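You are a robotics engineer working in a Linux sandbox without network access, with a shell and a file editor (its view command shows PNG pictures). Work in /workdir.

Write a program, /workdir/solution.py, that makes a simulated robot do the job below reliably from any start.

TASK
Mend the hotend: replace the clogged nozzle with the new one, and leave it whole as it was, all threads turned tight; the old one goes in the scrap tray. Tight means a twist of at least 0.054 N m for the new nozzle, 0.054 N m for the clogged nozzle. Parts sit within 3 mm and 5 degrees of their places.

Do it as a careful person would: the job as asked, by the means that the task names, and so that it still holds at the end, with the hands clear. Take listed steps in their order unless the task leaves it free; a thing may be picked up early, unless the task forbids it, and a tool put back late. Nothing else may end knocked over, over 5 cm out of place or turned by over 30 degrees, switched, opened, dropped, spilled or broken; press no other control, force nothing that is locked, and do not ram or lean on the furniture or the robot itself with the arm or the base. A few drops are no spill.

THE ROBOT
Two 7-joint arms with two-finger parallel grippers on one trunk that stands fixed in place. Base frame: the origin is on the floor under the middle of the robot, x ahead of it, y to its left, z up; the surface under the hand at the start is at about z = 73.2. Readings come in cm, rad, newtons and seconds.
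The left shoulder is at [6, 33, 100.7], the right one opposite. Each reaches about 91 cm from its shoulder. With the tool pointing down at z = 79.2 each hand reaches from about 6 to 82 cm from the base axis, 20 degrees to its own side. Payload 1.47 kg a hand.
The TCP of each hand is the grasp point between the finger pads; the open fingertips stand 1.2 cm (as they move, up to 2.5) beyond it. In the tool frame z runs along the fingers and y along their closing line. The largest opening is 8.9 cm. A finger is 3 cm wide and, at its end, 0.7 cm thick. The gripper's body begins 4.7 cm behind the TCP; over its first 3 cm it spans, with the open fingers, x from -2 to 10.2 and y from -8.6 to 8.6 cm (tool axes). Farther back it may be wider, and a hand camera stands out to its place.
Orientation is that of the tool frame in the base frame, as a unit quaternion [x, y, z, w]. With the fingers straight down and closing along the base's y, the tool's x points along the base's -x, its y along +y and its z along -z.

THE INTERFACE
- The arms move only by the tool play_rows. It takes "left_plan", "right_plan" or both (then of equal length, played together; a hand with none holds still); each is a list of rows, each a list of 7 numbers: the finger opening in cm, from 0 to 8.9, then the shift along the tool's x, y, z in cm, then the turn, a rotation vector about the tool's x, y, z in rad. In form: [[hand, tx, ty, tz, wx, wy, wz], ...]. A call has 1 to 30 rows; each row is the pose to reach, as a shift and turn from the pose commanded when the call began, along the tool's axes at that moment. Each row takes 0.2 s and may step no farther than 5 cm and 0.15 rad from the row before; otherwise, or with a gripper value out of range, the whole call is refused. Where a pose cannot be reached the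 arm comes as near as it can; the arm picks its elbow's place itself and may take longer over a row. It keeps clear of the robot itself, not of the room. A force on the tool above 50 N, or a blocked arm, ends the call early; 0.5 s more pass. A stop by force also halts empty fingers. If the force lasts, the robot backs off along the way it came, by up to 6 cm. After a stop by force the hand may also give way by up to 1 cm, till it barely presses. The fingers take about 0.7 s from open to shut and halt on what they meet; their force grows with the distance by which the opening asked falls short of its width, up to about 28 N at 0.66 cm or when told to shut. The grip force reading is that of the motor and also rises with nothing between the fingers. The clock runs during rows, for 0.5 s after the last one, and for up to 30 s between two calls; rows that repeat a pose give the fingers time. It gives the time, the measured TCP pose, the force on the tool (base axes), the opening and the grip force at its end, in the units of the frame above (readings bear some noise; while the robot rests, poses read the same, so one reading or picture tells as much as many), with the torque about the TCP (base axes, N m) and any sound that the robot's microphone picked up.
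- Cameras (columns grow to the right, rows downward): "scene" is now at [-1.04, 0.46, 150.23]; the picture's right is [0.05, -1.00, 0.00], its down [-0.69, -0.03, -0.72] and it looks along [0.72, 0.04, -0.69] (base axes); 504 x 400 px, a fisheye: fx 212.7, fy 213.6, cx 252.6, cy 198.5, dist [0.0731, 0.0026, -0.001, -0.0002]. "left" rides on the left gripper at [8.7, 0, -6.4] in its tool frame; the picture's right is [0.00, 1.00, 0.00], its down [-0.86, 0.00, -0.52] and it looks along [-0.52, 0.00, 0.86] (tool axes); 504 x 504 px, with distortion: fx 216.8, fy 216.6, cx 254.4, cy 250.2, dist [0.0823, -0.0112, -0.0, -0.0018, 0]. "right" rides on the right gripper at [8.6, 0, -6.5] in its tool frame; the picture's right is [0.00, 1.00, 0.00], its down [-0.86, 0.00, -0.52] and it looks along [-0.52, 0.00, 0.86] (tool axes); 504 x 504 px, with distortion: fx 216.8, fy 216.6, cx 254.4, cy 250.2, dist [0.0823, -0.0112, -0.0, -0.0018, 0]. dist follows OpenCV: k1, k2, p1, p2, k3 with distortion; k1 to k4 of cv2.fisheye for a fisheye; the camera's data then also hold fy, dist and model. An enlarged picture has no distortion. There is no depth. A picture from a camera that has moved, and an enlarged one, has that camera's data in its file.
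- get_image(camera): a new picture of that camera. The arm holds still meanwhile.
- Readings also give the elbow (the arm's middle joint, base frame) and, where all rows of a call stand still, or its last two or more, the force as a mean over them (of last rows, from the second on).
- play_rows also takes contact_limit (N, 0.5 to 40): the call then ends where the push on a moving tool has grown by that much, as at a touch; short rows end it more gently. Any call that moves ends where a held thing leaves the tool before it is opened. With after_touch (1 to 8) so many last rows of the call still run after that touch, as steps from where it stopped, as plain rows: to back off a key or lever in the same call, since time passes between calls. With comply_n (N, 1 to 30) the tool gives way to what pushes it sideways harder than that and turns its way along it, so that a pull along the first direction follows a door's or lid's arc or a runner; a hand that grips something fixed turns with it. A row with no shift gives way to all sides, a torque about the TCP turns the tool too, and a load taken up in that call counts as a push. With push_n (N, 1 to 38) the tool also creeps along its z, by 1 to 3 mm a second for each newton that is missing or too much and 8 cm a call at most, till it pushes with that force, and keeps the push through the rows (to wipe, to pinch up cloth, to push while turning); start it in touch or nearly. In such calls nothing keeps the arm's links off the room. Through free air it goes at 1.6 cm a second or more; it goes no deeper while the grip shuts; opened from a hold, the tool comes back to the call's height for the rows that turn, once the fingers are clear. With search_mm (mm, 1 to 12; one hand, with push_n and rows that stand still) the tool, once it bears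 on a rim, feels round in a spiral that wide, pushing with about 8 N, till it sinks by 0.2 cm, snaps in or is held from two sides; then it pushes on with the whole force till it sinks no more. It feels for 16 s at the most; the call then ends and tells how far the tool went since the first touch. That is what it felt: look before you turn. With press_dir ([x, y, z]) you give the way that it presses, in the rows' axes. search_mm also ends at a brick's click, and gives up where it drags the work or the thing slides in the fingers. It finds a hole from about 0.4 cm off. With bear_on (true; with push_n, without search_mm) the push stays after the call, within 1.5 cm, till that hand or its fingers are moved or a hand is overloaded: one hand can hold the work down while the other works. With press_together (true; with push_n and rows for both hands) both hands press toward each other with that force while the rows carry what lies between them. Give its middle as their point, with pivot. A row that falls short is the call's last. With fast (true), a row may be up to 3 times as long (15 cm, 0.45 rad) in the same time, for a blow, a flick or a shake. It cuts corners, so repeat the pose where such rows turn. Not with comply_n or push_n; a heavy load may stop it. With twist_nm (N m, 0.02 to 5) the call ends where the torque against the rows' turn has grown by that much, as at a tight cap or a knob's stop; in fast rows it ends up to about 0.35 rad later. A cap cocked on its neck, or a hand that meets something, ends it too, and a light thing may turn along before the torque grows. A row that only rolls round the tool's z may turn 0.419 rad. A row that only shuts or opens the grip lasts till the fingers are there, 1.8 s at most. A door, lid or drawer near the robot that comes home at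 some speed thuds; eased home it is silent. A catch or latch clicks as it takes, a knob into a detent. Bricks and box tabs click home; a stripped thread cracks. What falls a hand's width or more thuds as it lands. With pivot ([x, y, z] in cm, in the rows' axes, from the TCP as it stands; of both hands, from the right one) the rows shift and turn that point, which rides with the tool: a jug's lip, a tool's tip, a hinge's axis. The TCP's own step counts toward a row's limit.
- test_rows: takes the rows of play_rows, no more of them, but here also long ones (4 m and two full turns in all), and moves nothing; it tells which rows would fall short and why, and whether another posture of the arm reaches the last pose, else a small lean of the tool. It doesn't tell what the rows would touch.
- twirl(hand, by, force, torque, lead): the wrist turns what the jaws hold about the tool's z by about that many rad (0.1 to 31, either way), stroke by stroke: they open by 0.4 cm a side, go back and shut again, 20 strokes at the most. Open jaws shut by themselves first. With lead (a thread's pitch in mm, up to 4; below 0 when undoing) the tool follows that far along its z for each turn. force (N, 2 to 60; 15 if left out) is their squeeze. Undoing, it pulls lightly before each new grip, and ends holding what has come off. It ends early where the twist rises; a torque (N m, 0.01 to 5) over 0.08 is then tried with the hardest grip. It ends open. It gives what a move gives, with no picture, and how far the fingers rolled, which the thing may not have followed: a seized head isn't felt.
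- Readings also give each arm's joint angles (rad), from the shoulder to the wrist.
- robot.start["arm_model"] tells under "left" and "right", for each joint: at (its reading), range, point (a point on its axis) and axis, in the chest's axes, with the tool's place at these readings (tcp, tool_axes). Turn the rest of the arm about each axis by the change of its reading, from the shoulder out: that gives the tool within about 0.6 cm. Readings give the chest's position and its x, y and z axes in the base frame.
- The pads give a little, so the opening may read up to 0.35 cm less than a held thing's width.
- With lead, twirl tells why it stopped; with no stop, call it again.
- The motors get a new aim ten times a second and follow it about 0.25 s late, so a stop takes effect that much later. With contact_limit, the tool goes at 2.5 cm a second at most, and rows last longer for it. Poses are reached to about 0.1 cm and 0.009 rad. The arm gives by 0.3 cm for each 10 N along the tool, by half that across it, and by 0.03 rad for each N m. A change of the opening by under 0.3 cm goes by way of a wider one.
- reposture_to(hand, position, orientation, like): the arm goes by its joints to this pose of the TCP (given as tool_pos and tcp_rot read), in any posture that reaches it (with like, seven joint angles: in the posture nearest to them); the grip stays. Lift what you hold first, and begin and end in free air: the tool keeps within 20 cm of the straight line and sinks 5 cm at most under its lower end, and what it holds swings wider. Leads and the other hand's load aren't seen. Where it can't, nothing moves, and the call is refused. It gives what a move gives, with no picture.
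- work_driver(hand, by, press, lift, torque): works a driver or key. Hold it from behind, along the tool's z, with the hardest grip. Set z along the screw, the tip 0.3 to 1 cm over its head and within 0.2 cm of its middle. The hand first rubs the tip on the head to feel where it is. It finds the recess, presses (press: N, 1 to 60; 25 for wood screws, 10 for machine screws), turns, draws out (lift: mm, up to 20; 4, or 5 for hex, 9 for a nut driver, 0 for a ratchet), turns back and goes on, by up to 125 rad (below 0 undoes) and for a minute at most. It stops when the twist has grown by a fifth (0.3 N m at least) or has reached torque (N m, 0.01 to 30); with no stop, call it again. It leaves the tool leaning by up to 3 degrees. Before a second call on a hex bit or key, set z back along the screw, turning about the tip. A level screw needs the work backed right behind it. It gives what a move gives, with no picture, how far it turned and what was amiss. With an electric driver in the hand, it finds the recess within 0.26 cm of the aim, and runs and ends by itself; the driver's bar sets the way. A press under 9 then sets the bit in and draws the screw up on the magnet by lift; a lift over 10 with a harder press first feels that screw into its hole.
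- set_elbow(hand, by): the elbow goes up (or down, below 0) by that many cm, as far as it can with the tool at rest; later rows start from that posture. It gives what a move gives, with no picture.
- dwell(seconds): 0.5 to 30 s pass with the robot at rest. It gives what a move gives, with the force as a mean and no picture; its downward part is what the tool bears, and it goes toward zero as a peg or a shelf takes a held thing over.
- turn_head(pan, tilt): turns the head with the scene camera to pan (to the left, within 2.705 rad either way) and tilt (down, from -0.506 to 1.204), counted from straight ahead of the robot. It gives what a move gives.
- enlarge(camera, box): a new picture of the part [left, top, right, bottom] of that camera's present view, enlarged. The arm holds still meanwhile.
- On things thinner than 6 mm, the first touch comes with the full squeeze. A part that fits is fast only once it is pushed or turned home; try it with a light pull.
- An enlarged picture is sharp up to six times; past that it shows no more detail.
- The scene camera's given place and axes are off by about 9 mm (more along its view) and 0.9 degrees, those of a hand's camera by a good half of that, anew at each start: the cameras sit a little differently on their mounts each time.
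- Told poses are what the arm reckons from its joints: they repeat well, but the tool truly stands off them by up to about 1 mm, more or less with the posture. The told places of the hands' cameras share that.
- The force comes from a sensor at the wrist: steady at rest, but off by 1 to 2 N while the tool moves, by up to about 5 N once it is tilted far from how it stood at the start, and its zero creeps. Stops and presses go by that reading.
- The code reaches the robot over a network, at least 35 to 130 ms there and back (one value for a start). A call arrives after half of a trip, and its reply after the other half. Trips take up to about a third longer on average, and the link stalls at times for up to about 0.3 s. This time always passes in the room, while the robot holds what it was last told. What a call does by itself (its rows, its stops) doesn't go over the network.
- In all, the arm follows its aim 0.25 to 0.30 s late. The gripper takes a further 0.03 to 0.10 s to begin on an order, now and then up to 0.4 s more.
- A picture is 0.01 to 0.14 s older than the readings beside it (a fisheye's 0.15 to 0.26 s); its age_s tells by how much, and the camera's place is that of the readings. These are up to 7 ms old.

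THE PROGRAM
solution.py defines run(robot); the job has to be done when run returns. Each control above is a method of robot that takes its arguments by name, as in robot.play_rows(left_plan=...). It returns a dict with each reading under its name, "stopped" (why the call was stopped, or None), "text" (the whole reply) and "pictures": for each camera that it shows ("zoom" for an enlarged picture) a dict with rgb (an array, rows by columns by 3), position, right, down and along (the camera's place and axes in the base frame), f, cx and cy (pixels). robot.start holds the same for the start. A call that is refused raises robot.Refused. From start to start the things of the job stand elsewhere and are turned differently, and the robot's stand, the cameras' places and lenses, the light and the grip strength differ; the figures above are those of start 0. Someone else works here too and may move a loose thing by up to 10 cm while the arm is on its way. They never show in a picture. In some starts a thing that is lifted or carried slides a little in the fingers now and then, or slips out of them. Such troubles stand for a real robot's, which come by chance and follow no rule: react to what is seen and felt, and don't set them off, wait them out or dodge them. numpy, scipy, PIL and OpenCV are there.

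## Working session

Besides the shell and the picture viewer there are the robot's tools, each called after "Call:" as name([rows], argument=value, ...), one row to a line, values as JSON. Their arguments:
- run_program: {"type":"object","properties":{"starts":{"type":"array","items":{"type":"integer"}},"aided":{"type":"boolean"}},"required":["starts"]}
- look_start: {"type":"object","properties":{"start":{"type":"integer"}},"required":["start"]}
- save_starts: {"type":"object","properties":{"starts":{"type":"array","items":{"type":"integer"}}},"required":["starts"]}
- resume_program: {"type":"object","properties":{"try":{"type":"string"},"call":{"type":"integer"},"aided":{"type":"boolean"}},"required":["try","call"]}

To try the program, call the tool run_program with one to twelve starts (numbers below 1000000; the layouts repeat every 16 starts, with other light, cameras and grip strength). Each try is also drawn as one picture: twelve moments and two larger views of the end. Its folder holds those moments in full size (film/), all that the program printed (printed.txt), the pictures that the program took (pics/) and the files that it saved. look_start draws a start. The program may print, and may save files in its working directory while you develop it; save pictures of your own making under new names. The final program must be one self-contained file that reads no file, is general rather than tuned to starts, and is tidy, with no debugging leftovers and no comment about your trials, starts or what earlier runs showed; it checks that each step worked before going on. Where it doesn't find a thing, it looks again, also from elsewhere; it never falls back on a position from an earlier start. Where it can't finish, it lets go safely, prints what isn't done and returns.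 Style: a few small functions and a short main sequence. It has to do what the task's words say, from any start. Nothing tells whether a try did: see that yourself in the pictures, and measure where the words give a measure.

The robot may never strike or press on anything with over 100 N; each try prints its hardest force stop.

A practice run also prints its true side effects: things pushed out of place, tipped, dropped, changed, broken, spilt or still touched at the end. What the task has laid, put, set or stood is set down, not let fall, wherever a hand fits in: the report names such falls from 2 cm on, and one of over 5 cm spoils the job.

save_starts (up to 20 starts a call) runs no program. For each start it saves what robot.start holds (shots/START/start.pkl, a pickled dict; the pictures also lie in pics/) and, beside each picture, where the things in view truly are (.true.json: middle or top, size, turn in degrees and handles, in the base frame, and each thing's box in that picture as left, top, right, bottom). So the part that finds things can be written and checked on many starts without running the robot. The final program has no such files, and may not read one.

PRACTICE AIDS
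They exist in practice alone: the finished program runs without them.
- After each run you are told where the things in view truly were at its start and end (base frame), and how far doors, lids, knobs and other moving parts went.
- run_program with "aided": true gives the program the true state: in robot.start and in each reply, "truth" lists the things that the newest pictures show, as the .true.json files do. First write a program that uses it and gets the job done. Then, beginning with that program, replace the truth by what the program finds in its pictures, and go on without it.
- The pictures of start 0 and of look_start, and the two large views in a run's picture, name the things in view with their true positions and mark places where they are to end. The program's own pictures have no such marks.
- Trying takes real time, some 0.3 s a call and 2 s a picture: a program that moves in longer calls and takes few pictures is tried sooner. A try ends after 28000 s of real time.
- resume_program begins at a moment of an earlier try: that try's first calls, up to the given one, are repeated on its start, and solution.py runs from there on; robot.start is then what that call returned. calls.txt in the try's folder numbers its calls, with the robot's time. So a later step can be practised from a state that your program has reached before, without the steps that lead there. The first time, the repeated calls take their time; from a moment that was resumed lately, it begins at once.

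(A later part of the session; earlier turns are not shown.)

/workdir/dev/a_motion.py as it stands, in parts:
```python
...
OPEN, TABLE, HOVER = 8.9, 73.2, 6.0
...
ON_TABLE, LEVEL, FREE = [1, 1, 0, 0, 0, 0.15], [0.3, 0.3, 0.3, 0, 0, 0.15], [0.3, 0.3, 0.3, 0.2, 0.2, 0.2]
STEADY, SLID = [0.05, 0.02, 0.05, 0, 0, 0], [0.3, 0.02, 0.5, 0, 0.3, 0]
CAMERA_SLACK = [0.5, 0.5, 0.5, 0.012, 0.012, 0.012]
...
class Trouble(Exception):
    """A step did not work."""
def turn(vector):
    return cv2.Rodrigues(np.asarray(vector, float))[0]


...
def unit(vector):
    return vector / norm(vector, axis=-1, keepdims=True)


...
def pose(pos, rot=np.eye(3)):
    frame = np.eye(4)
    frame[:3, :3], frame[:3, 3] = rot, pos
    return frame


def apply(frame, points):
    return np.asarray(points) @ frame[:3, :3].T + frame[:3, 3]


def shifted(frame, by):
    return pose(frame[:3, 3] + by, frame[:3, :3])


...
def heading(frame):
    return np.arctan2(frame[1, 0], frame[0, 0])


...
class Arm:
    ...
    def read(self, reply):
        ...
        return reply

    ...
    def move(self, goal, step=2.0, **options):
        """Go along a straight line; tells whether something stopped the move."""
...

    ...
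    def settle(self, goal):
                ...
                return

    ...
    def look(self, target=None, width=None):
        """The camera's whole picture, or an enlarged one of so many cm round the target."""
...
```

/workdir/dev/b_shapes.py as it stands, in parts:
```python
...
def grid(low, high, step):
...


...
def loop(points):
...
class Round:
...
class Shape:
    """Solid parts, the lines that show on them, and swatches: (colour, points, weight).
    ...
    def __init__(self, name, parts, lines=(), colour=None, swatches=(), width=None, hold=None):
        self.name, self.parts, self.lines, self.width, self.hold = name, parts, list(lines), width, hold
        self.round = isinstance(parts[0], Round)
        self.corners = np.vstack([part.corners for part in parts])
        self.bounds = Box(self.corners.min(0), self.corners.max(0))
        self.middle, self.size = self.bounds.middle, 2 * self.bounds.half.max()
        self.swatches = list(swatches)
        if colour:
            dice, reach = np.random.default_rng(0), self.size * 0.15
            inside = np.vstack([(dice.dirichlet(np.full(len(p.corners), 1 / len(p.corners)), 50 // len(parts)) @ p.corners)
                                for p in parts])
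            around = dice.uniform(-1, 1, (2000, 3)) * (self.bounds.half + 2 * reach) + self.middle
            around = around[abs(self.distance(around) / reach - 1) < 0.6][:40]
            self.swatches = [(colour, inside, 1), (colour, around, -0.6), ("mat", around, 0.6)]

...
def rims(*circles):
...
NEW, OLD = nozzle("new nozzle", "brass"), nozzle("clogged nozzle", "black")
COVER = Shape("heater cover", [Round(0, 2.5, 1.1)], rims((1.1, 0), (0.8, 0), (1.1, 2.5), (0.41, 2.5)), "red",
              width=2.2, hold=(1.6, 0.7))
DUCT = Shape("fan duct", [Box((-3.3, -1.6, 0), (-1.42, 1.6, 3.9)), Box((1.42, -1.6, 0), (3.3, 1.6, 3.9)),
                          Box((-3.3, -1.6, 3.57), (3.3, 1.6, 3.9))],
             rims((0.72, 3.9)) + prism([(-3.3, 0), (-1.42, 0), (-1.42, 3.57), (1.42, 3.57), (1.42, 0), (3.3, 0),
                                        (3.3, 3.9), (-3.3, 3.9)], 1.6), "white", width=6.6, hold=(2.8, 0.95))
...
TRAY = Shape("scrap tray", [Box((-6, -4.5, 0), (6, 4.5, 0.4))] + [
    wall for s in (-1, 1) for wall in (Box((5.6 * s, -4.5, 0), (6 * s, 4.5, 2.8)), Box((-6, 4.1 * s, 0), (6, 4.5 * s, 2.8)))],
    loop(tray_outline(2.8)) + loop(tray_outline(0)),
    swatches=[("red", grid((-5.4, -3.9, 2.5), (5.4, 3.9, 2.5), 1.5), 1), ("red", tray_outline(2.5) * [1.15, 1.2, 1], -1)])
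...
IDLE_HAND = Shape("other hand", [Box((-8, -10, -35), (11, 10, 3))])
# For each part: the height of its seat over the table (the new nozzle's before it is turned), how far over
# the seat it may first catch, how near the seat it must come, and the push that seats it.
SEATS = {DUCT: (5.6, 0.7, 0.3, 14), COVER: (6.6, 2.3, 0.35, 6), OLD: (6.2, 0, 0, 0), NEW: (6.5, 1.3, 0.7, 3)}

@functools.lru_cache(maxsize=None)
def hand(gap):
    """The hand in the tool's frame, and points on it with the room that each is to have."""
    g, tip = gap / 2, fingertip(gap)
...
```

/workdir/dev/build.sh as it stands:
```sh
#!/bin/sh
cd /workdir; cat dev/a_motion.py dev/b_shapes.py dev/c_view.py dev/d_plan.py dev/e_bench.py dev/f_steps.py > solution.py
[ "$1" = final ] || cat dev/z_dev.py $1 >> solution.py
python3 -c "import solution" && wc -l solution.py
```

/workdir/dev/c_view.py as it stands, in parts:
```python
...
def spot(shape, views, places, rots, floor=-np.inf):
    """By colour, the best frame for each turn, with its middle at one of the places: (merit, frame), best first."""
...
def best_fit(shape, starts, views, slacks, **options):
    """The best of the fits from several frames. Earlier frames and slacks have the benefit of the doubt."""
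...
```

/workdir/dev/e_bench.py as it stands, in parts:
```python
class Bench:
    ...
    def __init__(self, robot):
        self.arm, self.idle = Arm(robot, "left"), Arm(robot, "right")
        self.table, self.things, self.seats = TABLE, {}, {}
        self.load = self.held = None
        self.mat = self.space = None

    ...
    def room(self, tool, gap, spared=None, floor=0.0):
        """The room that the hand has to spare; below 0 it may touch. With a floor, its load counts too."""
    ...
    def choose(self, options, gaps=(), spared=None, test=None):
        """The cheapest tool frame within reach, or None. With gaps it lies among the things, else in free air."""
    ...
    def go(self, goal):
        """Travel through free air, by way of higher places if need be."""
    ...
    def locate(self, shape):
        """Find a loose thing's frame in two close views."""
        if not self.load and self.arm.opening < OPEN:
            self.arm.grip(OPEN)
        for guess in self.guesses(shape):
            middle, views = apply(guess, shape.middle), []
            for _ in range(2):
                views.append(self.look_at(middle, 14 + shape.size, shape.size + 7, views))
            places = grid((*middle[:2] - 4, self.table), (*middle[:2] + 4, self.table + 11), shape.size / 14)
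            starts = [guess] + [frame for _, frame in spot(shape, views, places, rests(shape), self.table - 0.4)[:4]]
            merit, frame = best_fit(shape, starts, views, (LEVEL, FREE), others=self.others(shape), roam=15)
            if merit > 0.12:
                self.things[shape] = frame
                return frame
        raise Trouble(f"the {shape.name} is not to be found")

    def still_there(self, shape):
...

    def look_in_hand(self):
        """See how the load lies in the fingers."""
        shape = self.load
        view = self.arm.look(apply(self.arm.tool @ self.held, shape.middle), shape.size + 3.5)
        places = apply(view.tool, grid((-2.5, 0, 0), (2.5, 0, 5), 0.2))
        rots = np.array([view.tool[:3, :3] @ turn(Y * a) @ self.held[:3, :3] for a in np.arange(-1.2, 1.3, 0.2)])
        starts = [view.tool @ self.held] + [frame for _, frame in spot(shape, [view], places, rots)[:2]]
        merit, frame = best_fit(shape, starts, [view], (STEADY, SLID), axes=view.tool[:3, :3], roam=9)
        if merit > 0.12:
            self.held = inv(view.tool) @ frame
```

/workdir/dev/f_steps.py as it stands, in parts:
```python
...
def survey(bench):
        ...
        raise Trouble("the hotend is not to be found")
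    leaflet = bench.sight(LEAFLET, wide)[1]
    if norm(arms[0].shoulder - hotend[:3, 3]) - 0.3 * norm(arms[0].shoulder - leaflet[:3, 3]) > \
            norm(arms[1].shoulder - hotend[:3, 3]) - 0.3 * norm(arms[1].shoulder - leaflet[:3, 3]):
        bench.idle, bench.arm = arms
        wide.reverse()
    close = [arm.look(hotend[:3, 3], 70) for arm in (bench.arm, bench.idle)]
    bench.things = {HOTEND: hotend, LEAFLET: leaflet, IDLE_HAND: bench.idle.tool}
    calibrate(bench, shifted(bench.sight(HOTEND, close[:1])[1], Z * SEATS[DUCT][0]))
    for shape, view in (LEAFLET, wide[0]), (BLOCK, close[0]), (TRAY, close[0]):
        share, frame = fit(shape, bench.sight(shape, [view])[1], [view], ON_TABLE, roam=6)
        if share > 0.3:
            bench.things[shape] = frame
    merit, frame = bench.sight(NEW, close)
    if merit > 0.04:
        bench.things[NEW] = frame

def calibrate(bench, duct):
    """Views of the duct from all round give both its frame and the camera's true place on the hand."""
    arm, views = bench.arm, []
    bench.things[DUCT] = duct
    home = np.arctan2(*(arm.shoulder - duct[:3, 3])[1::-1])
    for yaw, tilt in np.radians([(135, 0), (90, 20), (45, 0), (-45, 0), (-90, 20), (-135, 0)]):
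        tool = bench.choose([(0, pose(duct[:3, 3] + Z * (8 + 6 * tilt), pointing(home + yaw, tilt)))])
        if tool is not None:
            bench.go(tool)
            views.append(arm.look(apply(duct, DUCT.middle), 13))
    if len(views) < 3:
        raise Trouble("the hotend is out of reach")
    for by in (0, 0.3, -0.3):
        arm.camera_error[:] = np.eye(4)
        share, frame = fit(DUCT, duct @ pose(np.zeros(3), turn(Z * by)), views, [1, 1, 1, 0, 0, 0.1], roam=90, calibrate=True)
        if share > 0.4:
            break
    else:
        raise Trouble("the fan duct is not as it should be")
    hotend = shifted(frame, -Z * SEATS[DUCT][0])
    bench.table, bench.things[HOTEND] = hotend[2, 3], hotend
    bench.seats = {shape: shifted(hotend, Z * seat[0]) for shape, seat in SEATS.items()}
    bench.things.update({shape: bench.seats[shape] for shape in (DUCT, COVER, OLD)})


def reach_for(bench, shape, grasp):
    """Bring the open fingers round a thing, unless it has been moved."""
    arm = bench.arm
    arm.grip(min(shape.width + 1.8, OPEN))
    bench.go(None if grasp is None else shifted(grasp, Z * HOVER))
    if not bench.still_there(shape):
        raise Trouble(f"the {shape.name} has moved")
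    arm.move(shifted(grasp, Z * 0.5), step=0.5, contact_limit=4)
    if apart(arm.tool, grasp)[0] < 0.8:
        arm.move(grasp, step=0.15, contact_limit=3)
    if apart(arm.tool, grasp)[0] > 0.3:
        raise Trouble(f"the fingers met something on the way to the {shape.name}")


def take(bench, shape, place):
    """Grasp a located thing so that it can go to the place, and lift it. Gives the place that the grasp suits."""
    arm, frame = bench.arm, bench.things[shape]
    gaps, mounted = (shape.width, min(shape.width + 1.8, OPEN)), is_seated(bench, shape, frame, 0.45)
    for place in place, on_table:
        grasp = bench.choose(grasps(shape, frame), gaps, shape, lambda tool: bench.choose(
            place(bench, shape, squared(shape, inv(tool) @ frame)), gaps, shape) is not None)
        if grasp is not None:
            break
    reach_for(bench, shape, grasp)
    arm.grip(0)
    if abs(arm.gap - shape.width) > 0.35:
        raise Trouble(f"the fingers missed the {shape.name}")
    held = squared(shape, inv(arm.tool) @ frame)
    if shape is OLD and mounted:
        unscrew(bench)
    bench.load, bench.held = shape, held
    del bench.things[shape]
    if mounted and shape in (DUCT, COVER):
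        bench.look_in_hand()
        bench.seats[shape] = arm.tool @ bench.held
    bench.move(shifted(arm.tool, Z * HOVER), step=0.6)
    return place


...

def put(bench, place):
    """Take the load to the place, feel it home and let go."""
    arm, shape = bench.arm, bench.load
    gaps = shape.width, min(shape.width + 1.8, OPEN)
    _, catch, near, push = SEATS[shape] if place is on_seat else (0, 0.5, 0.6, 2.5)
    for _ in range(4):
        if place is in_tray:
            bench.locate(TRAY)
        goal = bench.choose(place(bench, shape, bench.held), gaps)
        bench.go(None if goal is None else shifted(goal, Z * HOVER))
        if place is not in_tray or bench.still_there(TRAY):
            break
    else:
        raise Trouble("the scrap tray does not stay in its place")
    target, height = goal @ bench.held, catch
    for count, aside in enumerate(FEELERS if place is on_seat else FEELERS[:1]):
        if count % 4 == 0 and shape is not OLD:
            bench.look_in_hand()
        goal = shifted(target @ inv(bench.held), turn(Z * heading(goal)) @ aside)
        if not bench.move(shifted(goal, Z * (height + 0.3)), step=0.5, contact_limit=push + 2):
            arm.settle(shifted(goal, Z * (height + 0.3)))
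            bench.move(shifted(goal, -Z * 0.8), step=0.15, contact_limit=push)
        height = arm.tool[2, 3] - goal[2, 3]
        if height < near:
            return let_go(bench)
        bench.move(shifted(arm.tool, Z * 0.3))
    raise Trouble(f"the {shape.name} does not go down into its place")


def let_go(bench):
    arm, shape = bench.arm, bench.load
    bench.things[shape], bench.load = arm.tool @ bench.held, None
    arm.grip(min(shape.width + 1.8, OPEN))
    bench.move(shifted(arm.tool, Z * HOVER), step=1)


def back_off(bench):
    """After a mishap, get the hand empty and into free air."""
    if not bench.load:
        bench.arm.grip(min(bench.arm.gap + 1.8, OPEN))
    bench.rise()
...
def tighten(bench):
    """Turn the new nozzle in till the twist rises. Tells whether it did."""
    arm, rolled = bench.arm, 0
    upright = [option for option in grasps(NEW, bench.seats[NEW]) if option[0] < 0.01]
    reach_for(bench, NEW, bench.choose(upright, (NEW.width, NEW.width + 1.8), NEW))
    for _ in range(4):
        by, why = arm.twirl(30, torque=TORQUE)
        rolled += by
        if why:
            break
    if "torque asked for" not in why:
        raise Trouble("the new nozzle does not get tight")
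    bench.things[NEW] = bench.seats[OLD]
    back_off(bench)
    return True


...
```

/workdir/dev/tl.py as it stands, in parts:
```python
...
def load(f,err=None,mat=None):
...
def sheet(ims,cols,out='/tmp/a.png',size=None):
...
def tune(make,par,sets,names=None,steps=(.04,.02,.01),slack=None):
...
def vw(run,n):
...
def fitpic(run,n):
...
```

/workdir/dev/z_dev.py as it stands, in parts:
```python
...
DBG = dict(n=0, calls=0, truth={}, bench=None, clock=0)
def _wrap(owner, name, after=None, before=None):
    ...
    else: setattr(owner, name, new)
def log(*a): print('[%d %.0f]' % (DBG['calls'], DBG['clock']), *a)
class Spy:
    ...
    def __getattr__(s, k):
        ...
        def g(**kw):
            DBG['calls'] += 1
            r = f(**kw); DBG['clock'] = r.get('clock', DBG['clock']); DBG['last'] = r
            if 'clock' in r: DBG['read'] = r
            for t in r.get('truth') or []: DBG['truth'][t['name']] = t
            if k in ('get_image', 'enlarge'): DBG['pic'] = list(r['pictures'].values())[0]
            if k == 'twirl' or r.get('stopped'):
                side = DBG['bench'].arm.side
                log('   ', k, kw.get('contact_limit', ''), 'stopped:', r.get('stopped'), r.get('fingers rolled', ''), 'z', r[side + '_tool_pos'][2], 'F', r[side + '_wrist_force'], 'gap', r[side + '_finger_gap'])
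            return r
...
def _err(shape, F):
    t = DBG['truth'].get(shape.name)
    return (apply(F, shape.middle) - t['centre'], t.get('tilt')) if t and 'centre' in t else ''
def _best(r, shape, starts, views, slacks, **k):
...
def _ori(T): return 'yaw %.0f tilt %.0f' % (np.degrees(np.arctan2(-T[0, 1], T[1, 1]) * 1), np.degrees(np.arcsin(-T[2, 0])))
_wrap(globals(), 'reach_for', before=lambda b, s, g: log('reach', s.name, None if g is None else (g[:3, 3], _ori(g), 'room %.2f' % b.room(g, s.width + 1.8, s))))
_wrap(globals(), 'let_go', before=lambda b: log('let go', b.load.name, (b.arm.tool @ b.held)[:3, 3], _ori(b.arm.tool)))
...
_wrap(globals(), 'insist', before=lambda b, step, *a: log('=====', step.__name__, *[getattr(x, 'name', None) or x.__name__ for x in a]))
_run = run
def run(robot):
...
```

Call:
run_program(starts=[1], aided=true)

```text
start 1: the program ran to its end; ended at 605 s after 303 calls; force stops 0; side effects: none; picture: runs/016_start1/film.png
truly, at the start (base frame, cm): new nozzle middle [47.6, -9.0, 74.9], turned -52.0 degrees; heater cover middle [59.0, 2.5, 81.0], turned -180.0 degrees; fan duct middle [59.0, 2.5, 80.8], turned -180.0 degrees; clogged nozzle middle [59.0, 2.5, 81.2], turned 180.0 degrees; scrap top [72.0, 11.0, 73.6], turned 163.0 degrees; hotend leaflet middle [62.6, -28.7, 86.5], turned 171.0 degrees; scrap tray middle [72.0, 11.0, 74.6], turned 163.0 degrees
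truly, at the end (base frame, cm): new nozzle middle [59.0, 2.5, 81.2], turned -49.0 degrees; heater cover middle [59.0, 2.5, 81.0], turned -173.0 degrees; fan duct middle [59.0, 2.5, 80.8], turned 179.0 degrees; scrap top [72.0, 10.9, 73.6], turned 163.0 degrees; scrap tray middle [72.0, 10.9, 74.6], turned 163.0 degrees; hotend leaflet middle [62.6, -28.7, 86.5], turned 171.0 degrees; terminal plug middle [98.2, 1.7, 75.0], turned 180.0 degrees
45 510] reach heater cover (array([ 63.1 , -11.01,  76.52]), 'yaw 30 tilt 0', 'room 1.03')
[248 516]   fit heater cover v [50] merit 0.74 at [ 63.11 -11.02  73.12] axis [-0. -0.  1.] hd -0 shift [ 0. -0.  0.]  err (array([ 0.01,  0.08, -0.03]), 0) 0.1s
[254 527]   hand heater cover v [51] merit 0.50 at [59.11  2.68 85.64] axis [0.01 0.   1.  ] hd 1 shift [ 0.11  0.11 -0.07] [-0.18  0.04  1.89] err (array([ 0.12,  0.09, -0.21]), 0) 0.3s
[259 534]     play_rows 6 stopped: stopped in row 7 (left hand): the force on the tool changed by as much as was asked; the commanded pose now lies on the row's line, as far along as the tool got  z 85.35 F [-0.4, -0.1, 1.1] gap 2.24
[265 540]     play_rows 6 stopped: stopped in row 6 (left hand): the force on the tool changed by as much as was asked; the commanded pose now lies on the row's line, as far along as the tool got  z 85.34 F [0.3, -0.3, 1.1] gap 2.24
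[271 549]     play_rows 6 stopped: stopped in row 19 (left hand): the force on the tool changed by as much as was asked; the commanded pose now lies on the row's line, as far along as the tool got  z 83.09 F [0.9, -0.3, 1.0] gap 2.24
[271 549] let go heater cover [59.09  2.64 79.6 ] yaw 31 tilt 0
[278 561]   fit heater cover v [52, 53] merit 0.76 at [59.    2.6  79.72] axis [0. 0. 1.] hd 3 shift [-0.09 -0.05  0.12]  err (array([ 0.  ,  0.1 , -0.03]), 0) 2.3s
[278 561] ===== bring fan duct on_seat
[282 570]   fit fan duct v [54, 55] merit 0.66 at [41.97 14.08 73.07] axis [-0. -0.  1.] hd -0 shift [-0.02 -0.01 -0.02]  err (array([-0.03,  0.08, -0.08]), 0) 1.7s
[282 570] reach fan duct (array([41.97, 14.08, 76.85]), 'yaw -90 tilt 0', 'room 4.39')
[285 577]   fit fan duct v [56] merit 0.63 at [41.98 14.04 73.07] axis [-0. -0.  1.] hd -0 shift [ 0.01 -0.04  0.  ]  err (array([-0.02,  0.04, -0.08]), 0) 0.1s
[291 588]   hand fan duct v [57] merit 0.40 at [59.04  2.42 84.65] axis [-0. -0.  1.] hd -1 shift [ 0.04 -0.06  0.03] [-0.08  0.04  0.92] err (array([ 0.04,  0.02, -0.1 ]), 0) 0.4s
[296 596]     play_rows 14 stopped: stopped in row 12 (left hand): the force on the tool changed by as much as was asked; the commanded pose now lies on the row's line, as far along as the tool got  z 82.43 F [0.2, -0.3, 1.3] gap 6.61
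[296 596] let go fan duct [59.06  2.52 78.71] yaw -91 tilt 0
[303 605]   fit fan duct v [58, 59] merit 0.42 at [59.02  2.59 78.74] axis [-0.  0.  1.] hd -1 shift [-0.04  0.06  0.03]  err (array([ 0.02,  0.09, -0.11]), 0) 2.4s
The hotend is mended.
[303 605] end
```

```bash
cd /workdir; sed -e 's/stopped: stopped in row/row/; s/(left hand): the force on the tool changed by as much as was asked; the commanded pose now lies on the row.s line, as far along as the tool got/touch/; s/array//g' runs/016_start1/printed.txt | cut -c1-210 | head -70
```

```text
[6 6]   sight hotend [1, 2] 0.18 [58.6   2.11 73.2 ] 0 0.2s
[6 6]   sight leaflet [1, 2] 0.68 [ 65.5  -34.81  73.2 ] 168 1.3s
[8 6]   sight hotend [3] 0.23 [59.2   2.11 73.2 ] 0 0.1s
[20 25]   fit fan duct 0.72 [59.02  2.56 78.74] -0.4
[20 25]   sight leaflet [1] 0.65 [ 62.5  -34.81  73.14] 168 0.5s
[20 25]   fit leaflet 0.98 [ 61.52 -34.63  73.14] 171.2
[20 25]   sight nozzle holder [3] 0.69 [40.    0.92 73.14] 0 0.0s
[20 25]   fit nozzle holder 1.00 [39.78  1.46 73.14] -0.5
[20 25]   sight scrap tray [3] 1.00 [71.8  10.47 73.14] 162 0.1s
[20 25]   fit scrap tray 0.86 [71.62 10.68 73.14] 162.6
[20 25]   sight new nozzle [3, 4] 0.62 [47.25 -9.11 73.14] 0 0.0s
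[20 25] ===== bring fan duct on_table
[24 34]   fit fan duct v [11, 12] merit 0.40 at [58.98  2.53 78.66] axis [0. 0. 1.] hd -0 shift [-0.04 -0.03 -0.08]  err (([-0.02,  0.03, -0.19]), 0) 2.3s
[24 34] reach fan duct (([58.98,  2.53, 82.44]), 'yaw -90 tilt 0', 'room 2.04')
[27 41]   fit fan duct v [13] merit 0.52 at [58.98  2.54 78.66] axis [0. 0. 1.] hd -0 shift [-0.    0.01  0.  ]  err (([-0.02,  0.04, -0.19]), 0) 0.1s
[31 47]   hand fan duct v [14] merit 0.29 at [58.99  2.51 78.68] axis [ 0. -0.  1.] hd -1 shift [ 0.02 -0.04  0.04] [-0.08  0.02  0.98] err (([-0.01,  0.01, -0.17]), 0) 0.4s
[34 53]   hand fan duct v [15] merit 0.38 at [41.98 14.06 79.18] axis [ 0. -0.  1.] hd -0 shift [0.   0.   0.01] [-0.07  0.03  0.98] err (([-0.02,  0.05, -0.07]), 0) 0.4s
[37 59]     play_rows 2.5 row 8 touch  z 76.87 F [-0.2, -0.2, 0.4] gap 6.65
[37 59] let go fan duct [42.06 13.99 73.09] yaw -90 tilt -0
[44 68]   fit fan duct v [16, 17] merit 0.65 at [41.98 14.09 73.09] axis [-0. -0.  1.] hd -0 shift [-0.07  0.1  -0.  ]  err (([-0.02,  0.09, -0.06]), 0) 1.7s
[44 68] ===== bring heater cover on_table
[48 76]   fit heater cover v [18, 19] merit 0.82 at [59.03  2.6  79.72] axis [0. 0. 1.] hd 1 shift [ 0.01  0.04 -0.02]  err (([ 0.03,  0.1 , -0.03]), 0) 2.1s
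[48 76] reach heater cover (([59.03,  2.6 , 83.12]), 'yaw -90 tilt 0', 'room 0.99')
[51 82]   fit heater cover v [20] merit 0.84 at [59.    2.58 79.72] axis [0. 0. 1.] hd 2 shift [-0.03 -0.02  0.  ]  err (([-0.  ,  0.08, -0.03]), 0) 0.1s
[55 88]   hand heater cover v [21] merit 0.61 at [59.01  2.53 79.67] axis [ 0. -0.  1.] hd 1 shift [ 0.04 -0.09 -0.04] [-0.1   0.04  1.85] err (([ 0.01,  0.03, -0.08]), 0) 0.3s
[58 94]   hand heater cover v [22] merit 0.59 at [ 62.96 -11.    79.05] axis [-0.01 -0.    1.  ] hd -0 shift [-0.   -0.05 -0.04] [-0.15  0.04  1.89] err (([ 0.05, -0.  , -0.1 ]), 0) 0.3s
[60 100]     play_rows 2.5 row 9 touch  z 76.54 F [0.0, -0.1, 0.5] gap 2.24
[60 100] let go heater cover [ 62.99 -11.01  73.05] yaw -91 tilt 0
[67 109]   fit heater cover v [23, 24] merit 0.78 at [ 62.95 -10.87  73.08] axis [ 0. -0.  1.] hd 1 shift [-0.05  0.14  0.03]  err (([-0.05,  0.13, -0.07]), 0) 1.5s
[67 109] ===== bring clogged nozzle in_tray
[71 116]   fit clogged nozzle v [25, 26] merit 0.53 at [59.01  2.57 79.31] axis [0. 0. 1.] hd 2 shift [-0.01  0.01 -0.02]  err (([ 0.01,  0.07, -0.14]), 0) 2.2s
[71 116] reach clogged nozzle (([59.01,  2.57, 83.53]), 'yaw -90 tilt 0', 'room 0.73')
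[74 122]   fit clogged nozzle v [27] merit 0.53 at [59.    2.55 79.31] axis [0. 0. 1.] hd 1 shift [-0.01 -0.02  0.  ]  err (([ 0.  ,  0.05, -0.14]), 0) 0.1s
[78 202]     twirl  stopped: None -16.755 z 83.9 F [-0.1, -0.2, 0.1] gap 2.17
[79 219]     twirl  stopped: it has come off its thread and is still held -3.142 z 84.39 F [-0.1, 0.2, 0.1] gap 1.41
[84 226]   fit scrap tray v [28, 29] merit 0.58 at [71.9  11.   72.96] axis [ 0.03 -0.01  1.  ] hd 163 shift [ 0.32  0.31 -0.18]  err (([-0.06, -0.01, -0.24]), 0) 1.8s
[86 230]   fit scrap tray v [30] merit 0.56 at [71.92 10.95 72.96] axis [ 0.03 -0.01  1.  ] hd 163 shift [ 0.02 -0.05  0.  ]  err (([-0.04, -0.06, -0.24]), 0) 0.1s
[91 237]     play_rows 2.5 row 8 touch  z 77.78 F [-0.1, 0.2, 0.9] gap 1.41
[91 237] let go clogged nozzle [72.99 11.77 73.48] yaw -121 tilt -0
[98 246]   fit clogged nozzle v [31, 32] merit 0.27 at [72.96 11.84 73.5 ] axis [-0.  0.  1.] hd -32 shift [-0.02  0.07  0.02]  err (([-0.04,  0.04, -0.05]), 0) 1.9s
[98 246] ===== bring new nozzle on_seat
[102 259]   fit new nozzle v [33, 34] merit 0.69 at [47.58 -8.94 73.15] axis [0. 0. 1.] hd 3 shift [0.33 0.17 0.01]  err (([-0.02,  0.06,  0.  ]), 0) 1.7s
[102 259] reach new nozzle (([47.58, -8.94, 77.37]), 'yaw 60 tilt 0', 'room 1.30')
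[105 264]   fit new nozzle v [35] merit 0.57 at [47.58 -8.92 73.15] axis [0. 0. 1.] hd 3 shift [0.   0.02 0.  ]  err (([-0.02,  0.08,  0.  ]), 0) 0.1s
[111 274]   hand new nozzle v [36] merit 0.49 at [59.17  2.82 85.43] axis [0.03 0.05 1.  ] hd -0 shift [ 0.12  0.28 -0.26] [-0.32  0.05  2.45] err (([ 0.13,  0.31, -0.33]), 2) 0.4s
[116 282]     play_rows 3 row 7 touch  z 85.04 F [0.8, 0.8, -0.4] gap 1.41
[122 288]     play_rows 3 row 5 touch  z 85.04 F [2.3, 1.4, -1.0] gap 1.41
[128 295]     play_rows 3 row 11 touch  z 83.94 F [2.7, -0.2, -2.5] gap 1.41
[128 295] let go new nozzle [59.11  2.78 79.44] yaw 57 tilt 3
[135 304]   fit new nozzle v [37, 38] merit 0.47 at [59.05  2.59 79.67] axis [-0.  0.  1.] hd -4 shift [-0.06 -0.19  0.22]  err (([ 0.04,  0.09, -0.08]), 0) 2.1s
[135 304] ===== tighten
[135 304] reach new nozzle (([59.02,  2.56, 83.86]), 'yaw 150 tilt 0', 'room 0.80')
[138 309]   fit new nozzle v [39] merit 0.51 at [59.02  2.57 79.67] axis [-0.  0.  1.] hd -4 shift [-0.03 -0.02  0.  ]  err (([ 0.01,  0.07, -0.08]), 0) 0.1s
[141 384]     twirl  stopped: the twist at the wrist rose to the torque asked for 17.925 z 83.53 F [0.1, 0.1, 0.3] gap 2.17
[143 386] ===== bring heater cover on_seat
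[149 394]   fit heater cover v [40, 41] merit 0.74 at [ 62.97 -10.88  73.09] axis [ 0. -0.  1.] hd 0 shift [ 0.02 -0.01  0.01]  err (([-0.03,  0.11, -0.06]), 0) 1.5s
[149 394] reach heater cover (([ 62.97, -10.89,  76.49]), 'yaw 120 tilt 0', 'room 1.13')
[152 400]   fit heater cover v [42] merit 0.73 at [ 62.98 -10.85  73.09] axis [ 0. -0.  1.] hd -1 shift [0.01 0.03 0.  ]  err (([-0.02,  0.15, -0.06]), 0) 0.1s
[158 411]   hand heater cover v [43] merit 0.60 at [58.98  2.64 85.66] axis [-0. -0.  1.] hd 1 shift [-0.07  0.07 -0.01] [-0.18  0.03  1.83] err (([-0.02,  0.14, -0.19]), 0) 0.3s
[163 418]     play_rows 6 row 7 touch  z 85.29 F [0.2, 0.0, 0.8] gap 2.24
[166 422]     play_rows 6 row 6 touch  z 85.28 F [0.4, -0.2, 1.1] gap 2.24
[172 429]     play_rows 6 row 13 touch  z 84.24 F [-0.1, 0.1, 1.0] gap 2.24
[178 435]     play_rows 6 row 4 touch  z 84.52 F [-0.4, 0.6, 0.0] gap 2.24
[180 435]   hand heater cover v [44] merit 0.65 at [59.05  2.62 81.36] axis [ 0. -0.  1.] hd 1 shift [-0.01  0.02 -0.02] [-0.2   0.03  1.85] err (([-0.05,  0.12, -0.19]), 0) 0.4s
[185 441]     play_rows 6 row 4 touch  z 84.78 F [-0.8, 3.7, 1.0] gap 2.24
[191 447]     play_rows 6 row 8 touch  z 84.81 F [0.3, -0.3, 0.9] gap 2.24
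[193 449]     play_rows 8 row 1 touch  z 85.14 F [0.6, -1.3, 0.7] gap 2.24
[196 452]     play_rows 5 row 1 touch  z 85.6 F [0.0, -1.1, 0.6] gap 2.24
[197 454]     play_rows 6 row 4 touch  z 85.55 F [0.6, -0.5, 1.1] gap 2.24
[199 455]   hand heater cover v [45] merit 0.51 at [58.95  2.91 82.48] axis [ 0.12 -0.21  0.97] hd 2 shift [-0.01 -0.    0.08] [-0.12  0.04  1.78] err (([ 0.  ,  0.05, -0.11]), 19) 0.3s
```

View /workdir/runs/016_start1/film.png

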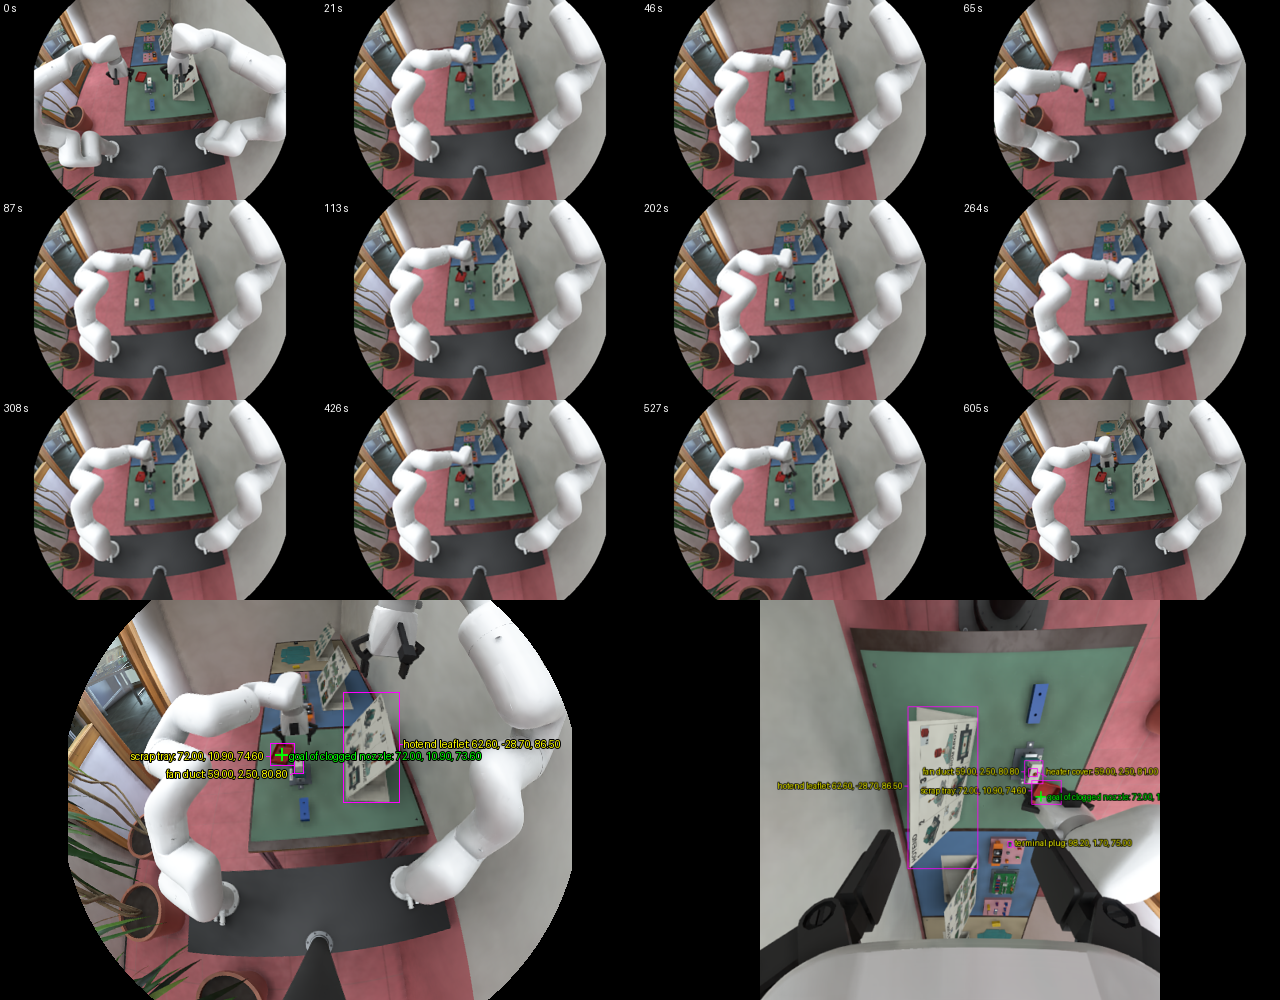

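```bash
cd /workdir; python3 - <<'E'
import re
s=open('dev/e_bench.py').read()
i=s.index("    def look_in_hand(self")
s=s[:i]+'''    def look_in_hand(self, first=False):
        """See how the load lies in the fingers. One view judges depth badly, so only clear changes of it count."""
        shape, grip = self.load, Z * self.load.hold[0]
        view = self.arm.look(apply(self.arm.tool @ self.held, shape.middle), shape.size + 3.5)
        places = apply(view.tool, grid((-2.5, 0, 0), (2.5, 0, 5), 0.2))
        rots = np.array([view.tool[:3, :3] @ turn(Y * a) @ self.held[:3, :3] for a in np.arange(-1.2, 1.3, 0.2)])
        starts = [view.tool @ self.held] + [frame for _, frame in spot(shape, [view], places, rots)[:2]]
        merit, frame = best_fit(shape, starts, [view], (SLID, TIPPED), axes=view.tool[:3, :3], roam=9)
        if merit > 0.12:
            seen = inv(view.tool) @ frame
            ray = unit(apply(seen, grip) - self.arm.mount[:3, 3])
            depth_error = (apply(self.held, grip) - apply(seen, grip)) @ ray
            if first or abs(depth_error - self.depth_error) < 0.15:
                self.depth_error = depth_error
            self.held = shifted(seen, ray * self.depth_error)
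'''
s=s.replace("self.load = self.held = None\n","self.load, self.held, self.depth_error = None, None, 0.0\n")
s=s.replace("merit, frame = best_fit(shape, starts, views, (LEVEL, FREE), others","slacks = (LEVEL, FREE) if shape.hold else [LEVEL]\n            merit, frame = best_fit(shape, starts, views, slacks, others")
open('dev/e_bench.py','w').write(s)

s=open('dev/a_motion.py').read()
s=re.sub(r"FEELERS = .*?\]\)\n","",s,flags=re.S)
s=s.replace("STEADY, SLID = [0.05, 0.02, 0.05, 0, 0, 0], [0.3, 0.02, 0.5, 0, 0.3, 0]","SLID, TIPPED = [0.3, 0.05, 0.3, 0, 0, 0], [0.3, 0.05, 0.3, 0, 0.3, 0]")
open('dev/a_motion.py','w').write(s)

s=open('dev/b_shapes.py').read()
i=s.index("# For each part: the height"); j=s.index("\n\n@functools")
s=s[:i]+'''# The height of each part's seat over the table; the new nozzle's is where it rests before it is turned.
SEAT_HEIGHTS = {DUCT: 5.6, COVER: 6.55, OLD: 6.2, NEW: 6.5}
# The push that seats a part, and the rims that it has to pass: (height over its seat, play).
FITS = {DUCT: (14, [(0.6, 0.08)]), COVER: (5, [(2.2, 0.1), (1.1, 0.05)]), NEW: (3, [(1.2, 0.12)])}
'''+s[j:]
open('dev/b_shapes.py','w').write(s)

s=open('dev/f_steps.py').read()
s=s.replace("SEATS[DUCT][0]","SEAT_HEIGHTS[DUCT]").replace("{shape: shifted(hotend, Z * seat[0]) for shape, seat in SEATS.items()}","{shape: shifted(hotend, Z * height) for shape, height in SEAT_HEIGHTS.items()}")
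s=s.replace('''    if mounted and shape in (DUCT, COVER):
        bench.look_in_hand()
        bench.seats[shape] = arm.tool @ bench.held
''','''    bench.look_in_hand(first=True)
''')
i=s.index("def put(bench"); j=s.index("def let_go(")
s=s[:i]+'''def put(bench, place):
    """Take the load to the place, lower it till it bears and let go."""
    shape = bench.load
    for _ in range(4):
        if place is in_tray:
            bench.locate(TRAY)
        goal = bench.choose(place(bench, shape, bench.held), (shape.width, shape.open))
        bench.go(None if goal is None else shifted(goal, Z * HOVER))
        if place is not in_tray or bench.still_there(TRAY):
            break
    else:
        raise Trouble("the scrap tray does not stay in its place")
    target = goal @ bench.held
    bench.look_in_hand()
    if place is on_seat:
        feel_home(bench, target, *FITS[shape])
    elif abs(lower(bench, target, 0.8, 2.5)[2]) > 0.7:
        raise Trouble(f"the {shape.name} does not come to rest where it should")
    let_go(bench)


def lower(bench, target, height, push):
    """Lower the load from this height over its target till it bears. Gives where it is, from the target."""
    goal = target @ inv(bench.held)
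    if not bench.move(shifted(goal, Z * height), step=0.5, contact_limit=push + 2):
        bench.arm.settle(shifted(goal, Z * height))
        bench.move(shifted(goal, -Z * 0.8), step=0.15, contact_limit=push)
    return bench.arm.tool[:3, 3] - goal[:3, 3]


def feel_home(bench, target, push, rims):
    """Try where the part is most likely to go in, given each rim that it has passed or caught on."""
    offsets = grid((-0.3, -0.3, 0), (0.3, 0.3, 0), 0.02)
    belief = np.exp(-(norm(offsets, axis=1) / 0.09) ** 2) + 0.005
    fits, height = norm(offsets[:, None] - offsets, axis=2) < rims[-1][1], rims[0][0]
    for _ in range(12):
        aim = offsets[(fits @ belief).argmax()]
        *aside, height = aim + lower(bench, shifted(target, aim), height + 0.35, push)
        if height < rims[-1][0] - 0.33:
            return
        for level, play in rims:
            passed = height < level - 0.33
            belief *= np.where((norm(offsets[:, :2] - aside, axis=1) < play) == passed, 1, 0.1)
            if not passed:
                break
        bench.move(shifted(bench.arm.tool, Z * 0.35))
        bench.look_in_hand()
    raise Trouble(f"the {bench.load.name} does not go down into its place")


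'''+s[j:]
s=s.replace("min(shape.width + 1.8, OPEN)","shape.open").replace("(NEW.width, NEW.width + 1.8)","(NEW.width, NEW.open)")
open('dev/f_steps.py','w').write(s)
s=open('dev/b_shapes.py').read()
s=s.replace("        self.round = isinstance","        self.open = width and min(width + 1.8, OPEN)\n        self.round = isinstance")
open('dev/b_shapes.py','w').write(s)
s=open('dev/z_dev.py').read()
s=s.replace("log('   ', k, kw.get('contact_limit', ''), 'stopped:', r.get('stopped'),","if 'as much as was asked' not in str(r.get('stopped')) or kw.get('contact_limit') in (4, 4.5, 7, 16): log('   ', k, kw.get('contact_limit', ''), 'stopped:', str(r.get('stopped'))[:150],")
s=s.replace("_run = run","""_wrap(globals(), 'lower', lambda r, b, target, h, push: log('   lower', b.load.name, 'aim', target[:2, 3], 'got', r, 'F', DBG['read'][b.arm.side + '_wrist_force']))
_wrap(Bench, 'look_in_hand', lambda r, b, first=False: log('      held', apply(b.held, Z * b.load.hold[0]), 'pitch %.1f' % np.degrees(np.arctan2(-b.held[0, 2], -b.held[2, 2])), 'depth %.2f' % b.depth_error, 'err', _err(b.load, b.arm.tool @ b.held)))
_run = run""")
s=s.replace("return (apply(F, shape.middle) - t['centre'], t.get('tilt')) if t and 'centre' in t else ''","return '%s %s' % (apply(F, shape.middle) - t['centre'], t.get('tilt')) if t and 'centre' in t else ''")
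s=s.replace("None if g is None else (g[:3, 3], _ori(g), 'room %.2f' % b.room(g, s.width + 1.8, s))","None if g is None else '%s %s room %.2f' % (g[:3, 3], _ori(g), b.room(g, s.open, s))")
s=s.replace("def log(*a): print('[%d %.0f]' % (DBG['calls'], DBG['clock']), *a)","def log(*a): print('[%d %.0f]' % (DBG['calls'], DBG['clock']), *a, file=LOG, flush=True)\nLOG = open('log.txt', 'w') if os.getcwd() != '/workdir' else None\n_print = print\ndef print(*a, **k):\n    _print(*a, **k)\n    if 'file' not in k: _print('!!', *a, file=LOG, flush=True)")
open('dev/z_dev.py','w').write(s)
E
dev/build.sh; cat > /tmp/u.py <<'E'
exec(open('dev/tl.py').read())
R='016_start1'
def sets(*ns):
    out=[]
    for n in ns:
        name,starts,k,F,m=pickle.load(open(f'runs/{R}/f{n:03d}.pkl','rb')); out.append((pose(F[:3,3],turn(Z*heading(F))),[vw(R,i) for i in k]))
    return out
def tray(l,w,c,h,l0,w0):
    o=lambda l,w,z: np.array([(x*(l-c+c*np.cos(a)),y*(w-c+c*np.sin(a)),z) for x,y in ((1,1),(-1,1),(-1,-1),(1,-1)) for a in np.linspace(0,np.pi/2,4)[::x*y]])
    return Shape('t',TRAY.parts,loop(o(l,w,h))+loop(o(l0,w0,0)))
S=sets(29); S=[(pose([*F[:2,3],73.14],F[:3,:3]),V) for F,V in S]
print(tune(tray,dict(l=6,w=4.5,c=.9,h=2.8,l0=6,w0=4.5),S,steps=(.1,.05),slack=ON_TABLE))
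def cov(r,h,t,r0): return Shape('c',[Round(0,h,r0,r)],rims((r0,0),(r,h),(t,h)))
print(tune(cov,dict(r=1.1,h=2.5,t=.41,r0=1.1),sets(19,24,41),steps=(.02,.01),slack=LEVEL))
sheet(fitpic(R,29)+fitpic(R,32)+fitpic(R,36)+fitpic(R,43)+fitpic(R,45)+fitpic(R,14),4,size=380)
E
python3 /tmp/u.py
```

```text
1040 solution.py
({'l': 5.8, 'w': 4.5, 'c': 0.8, 'h': 2.65, 'l0': 6, 'w0': 4.3}, np.float64(1.6630324557822327))
({'r': 1.12, 'h': 2.43, 't': 0.37, 'r0': 1.1}, np.float64(4.645466935458112))
```

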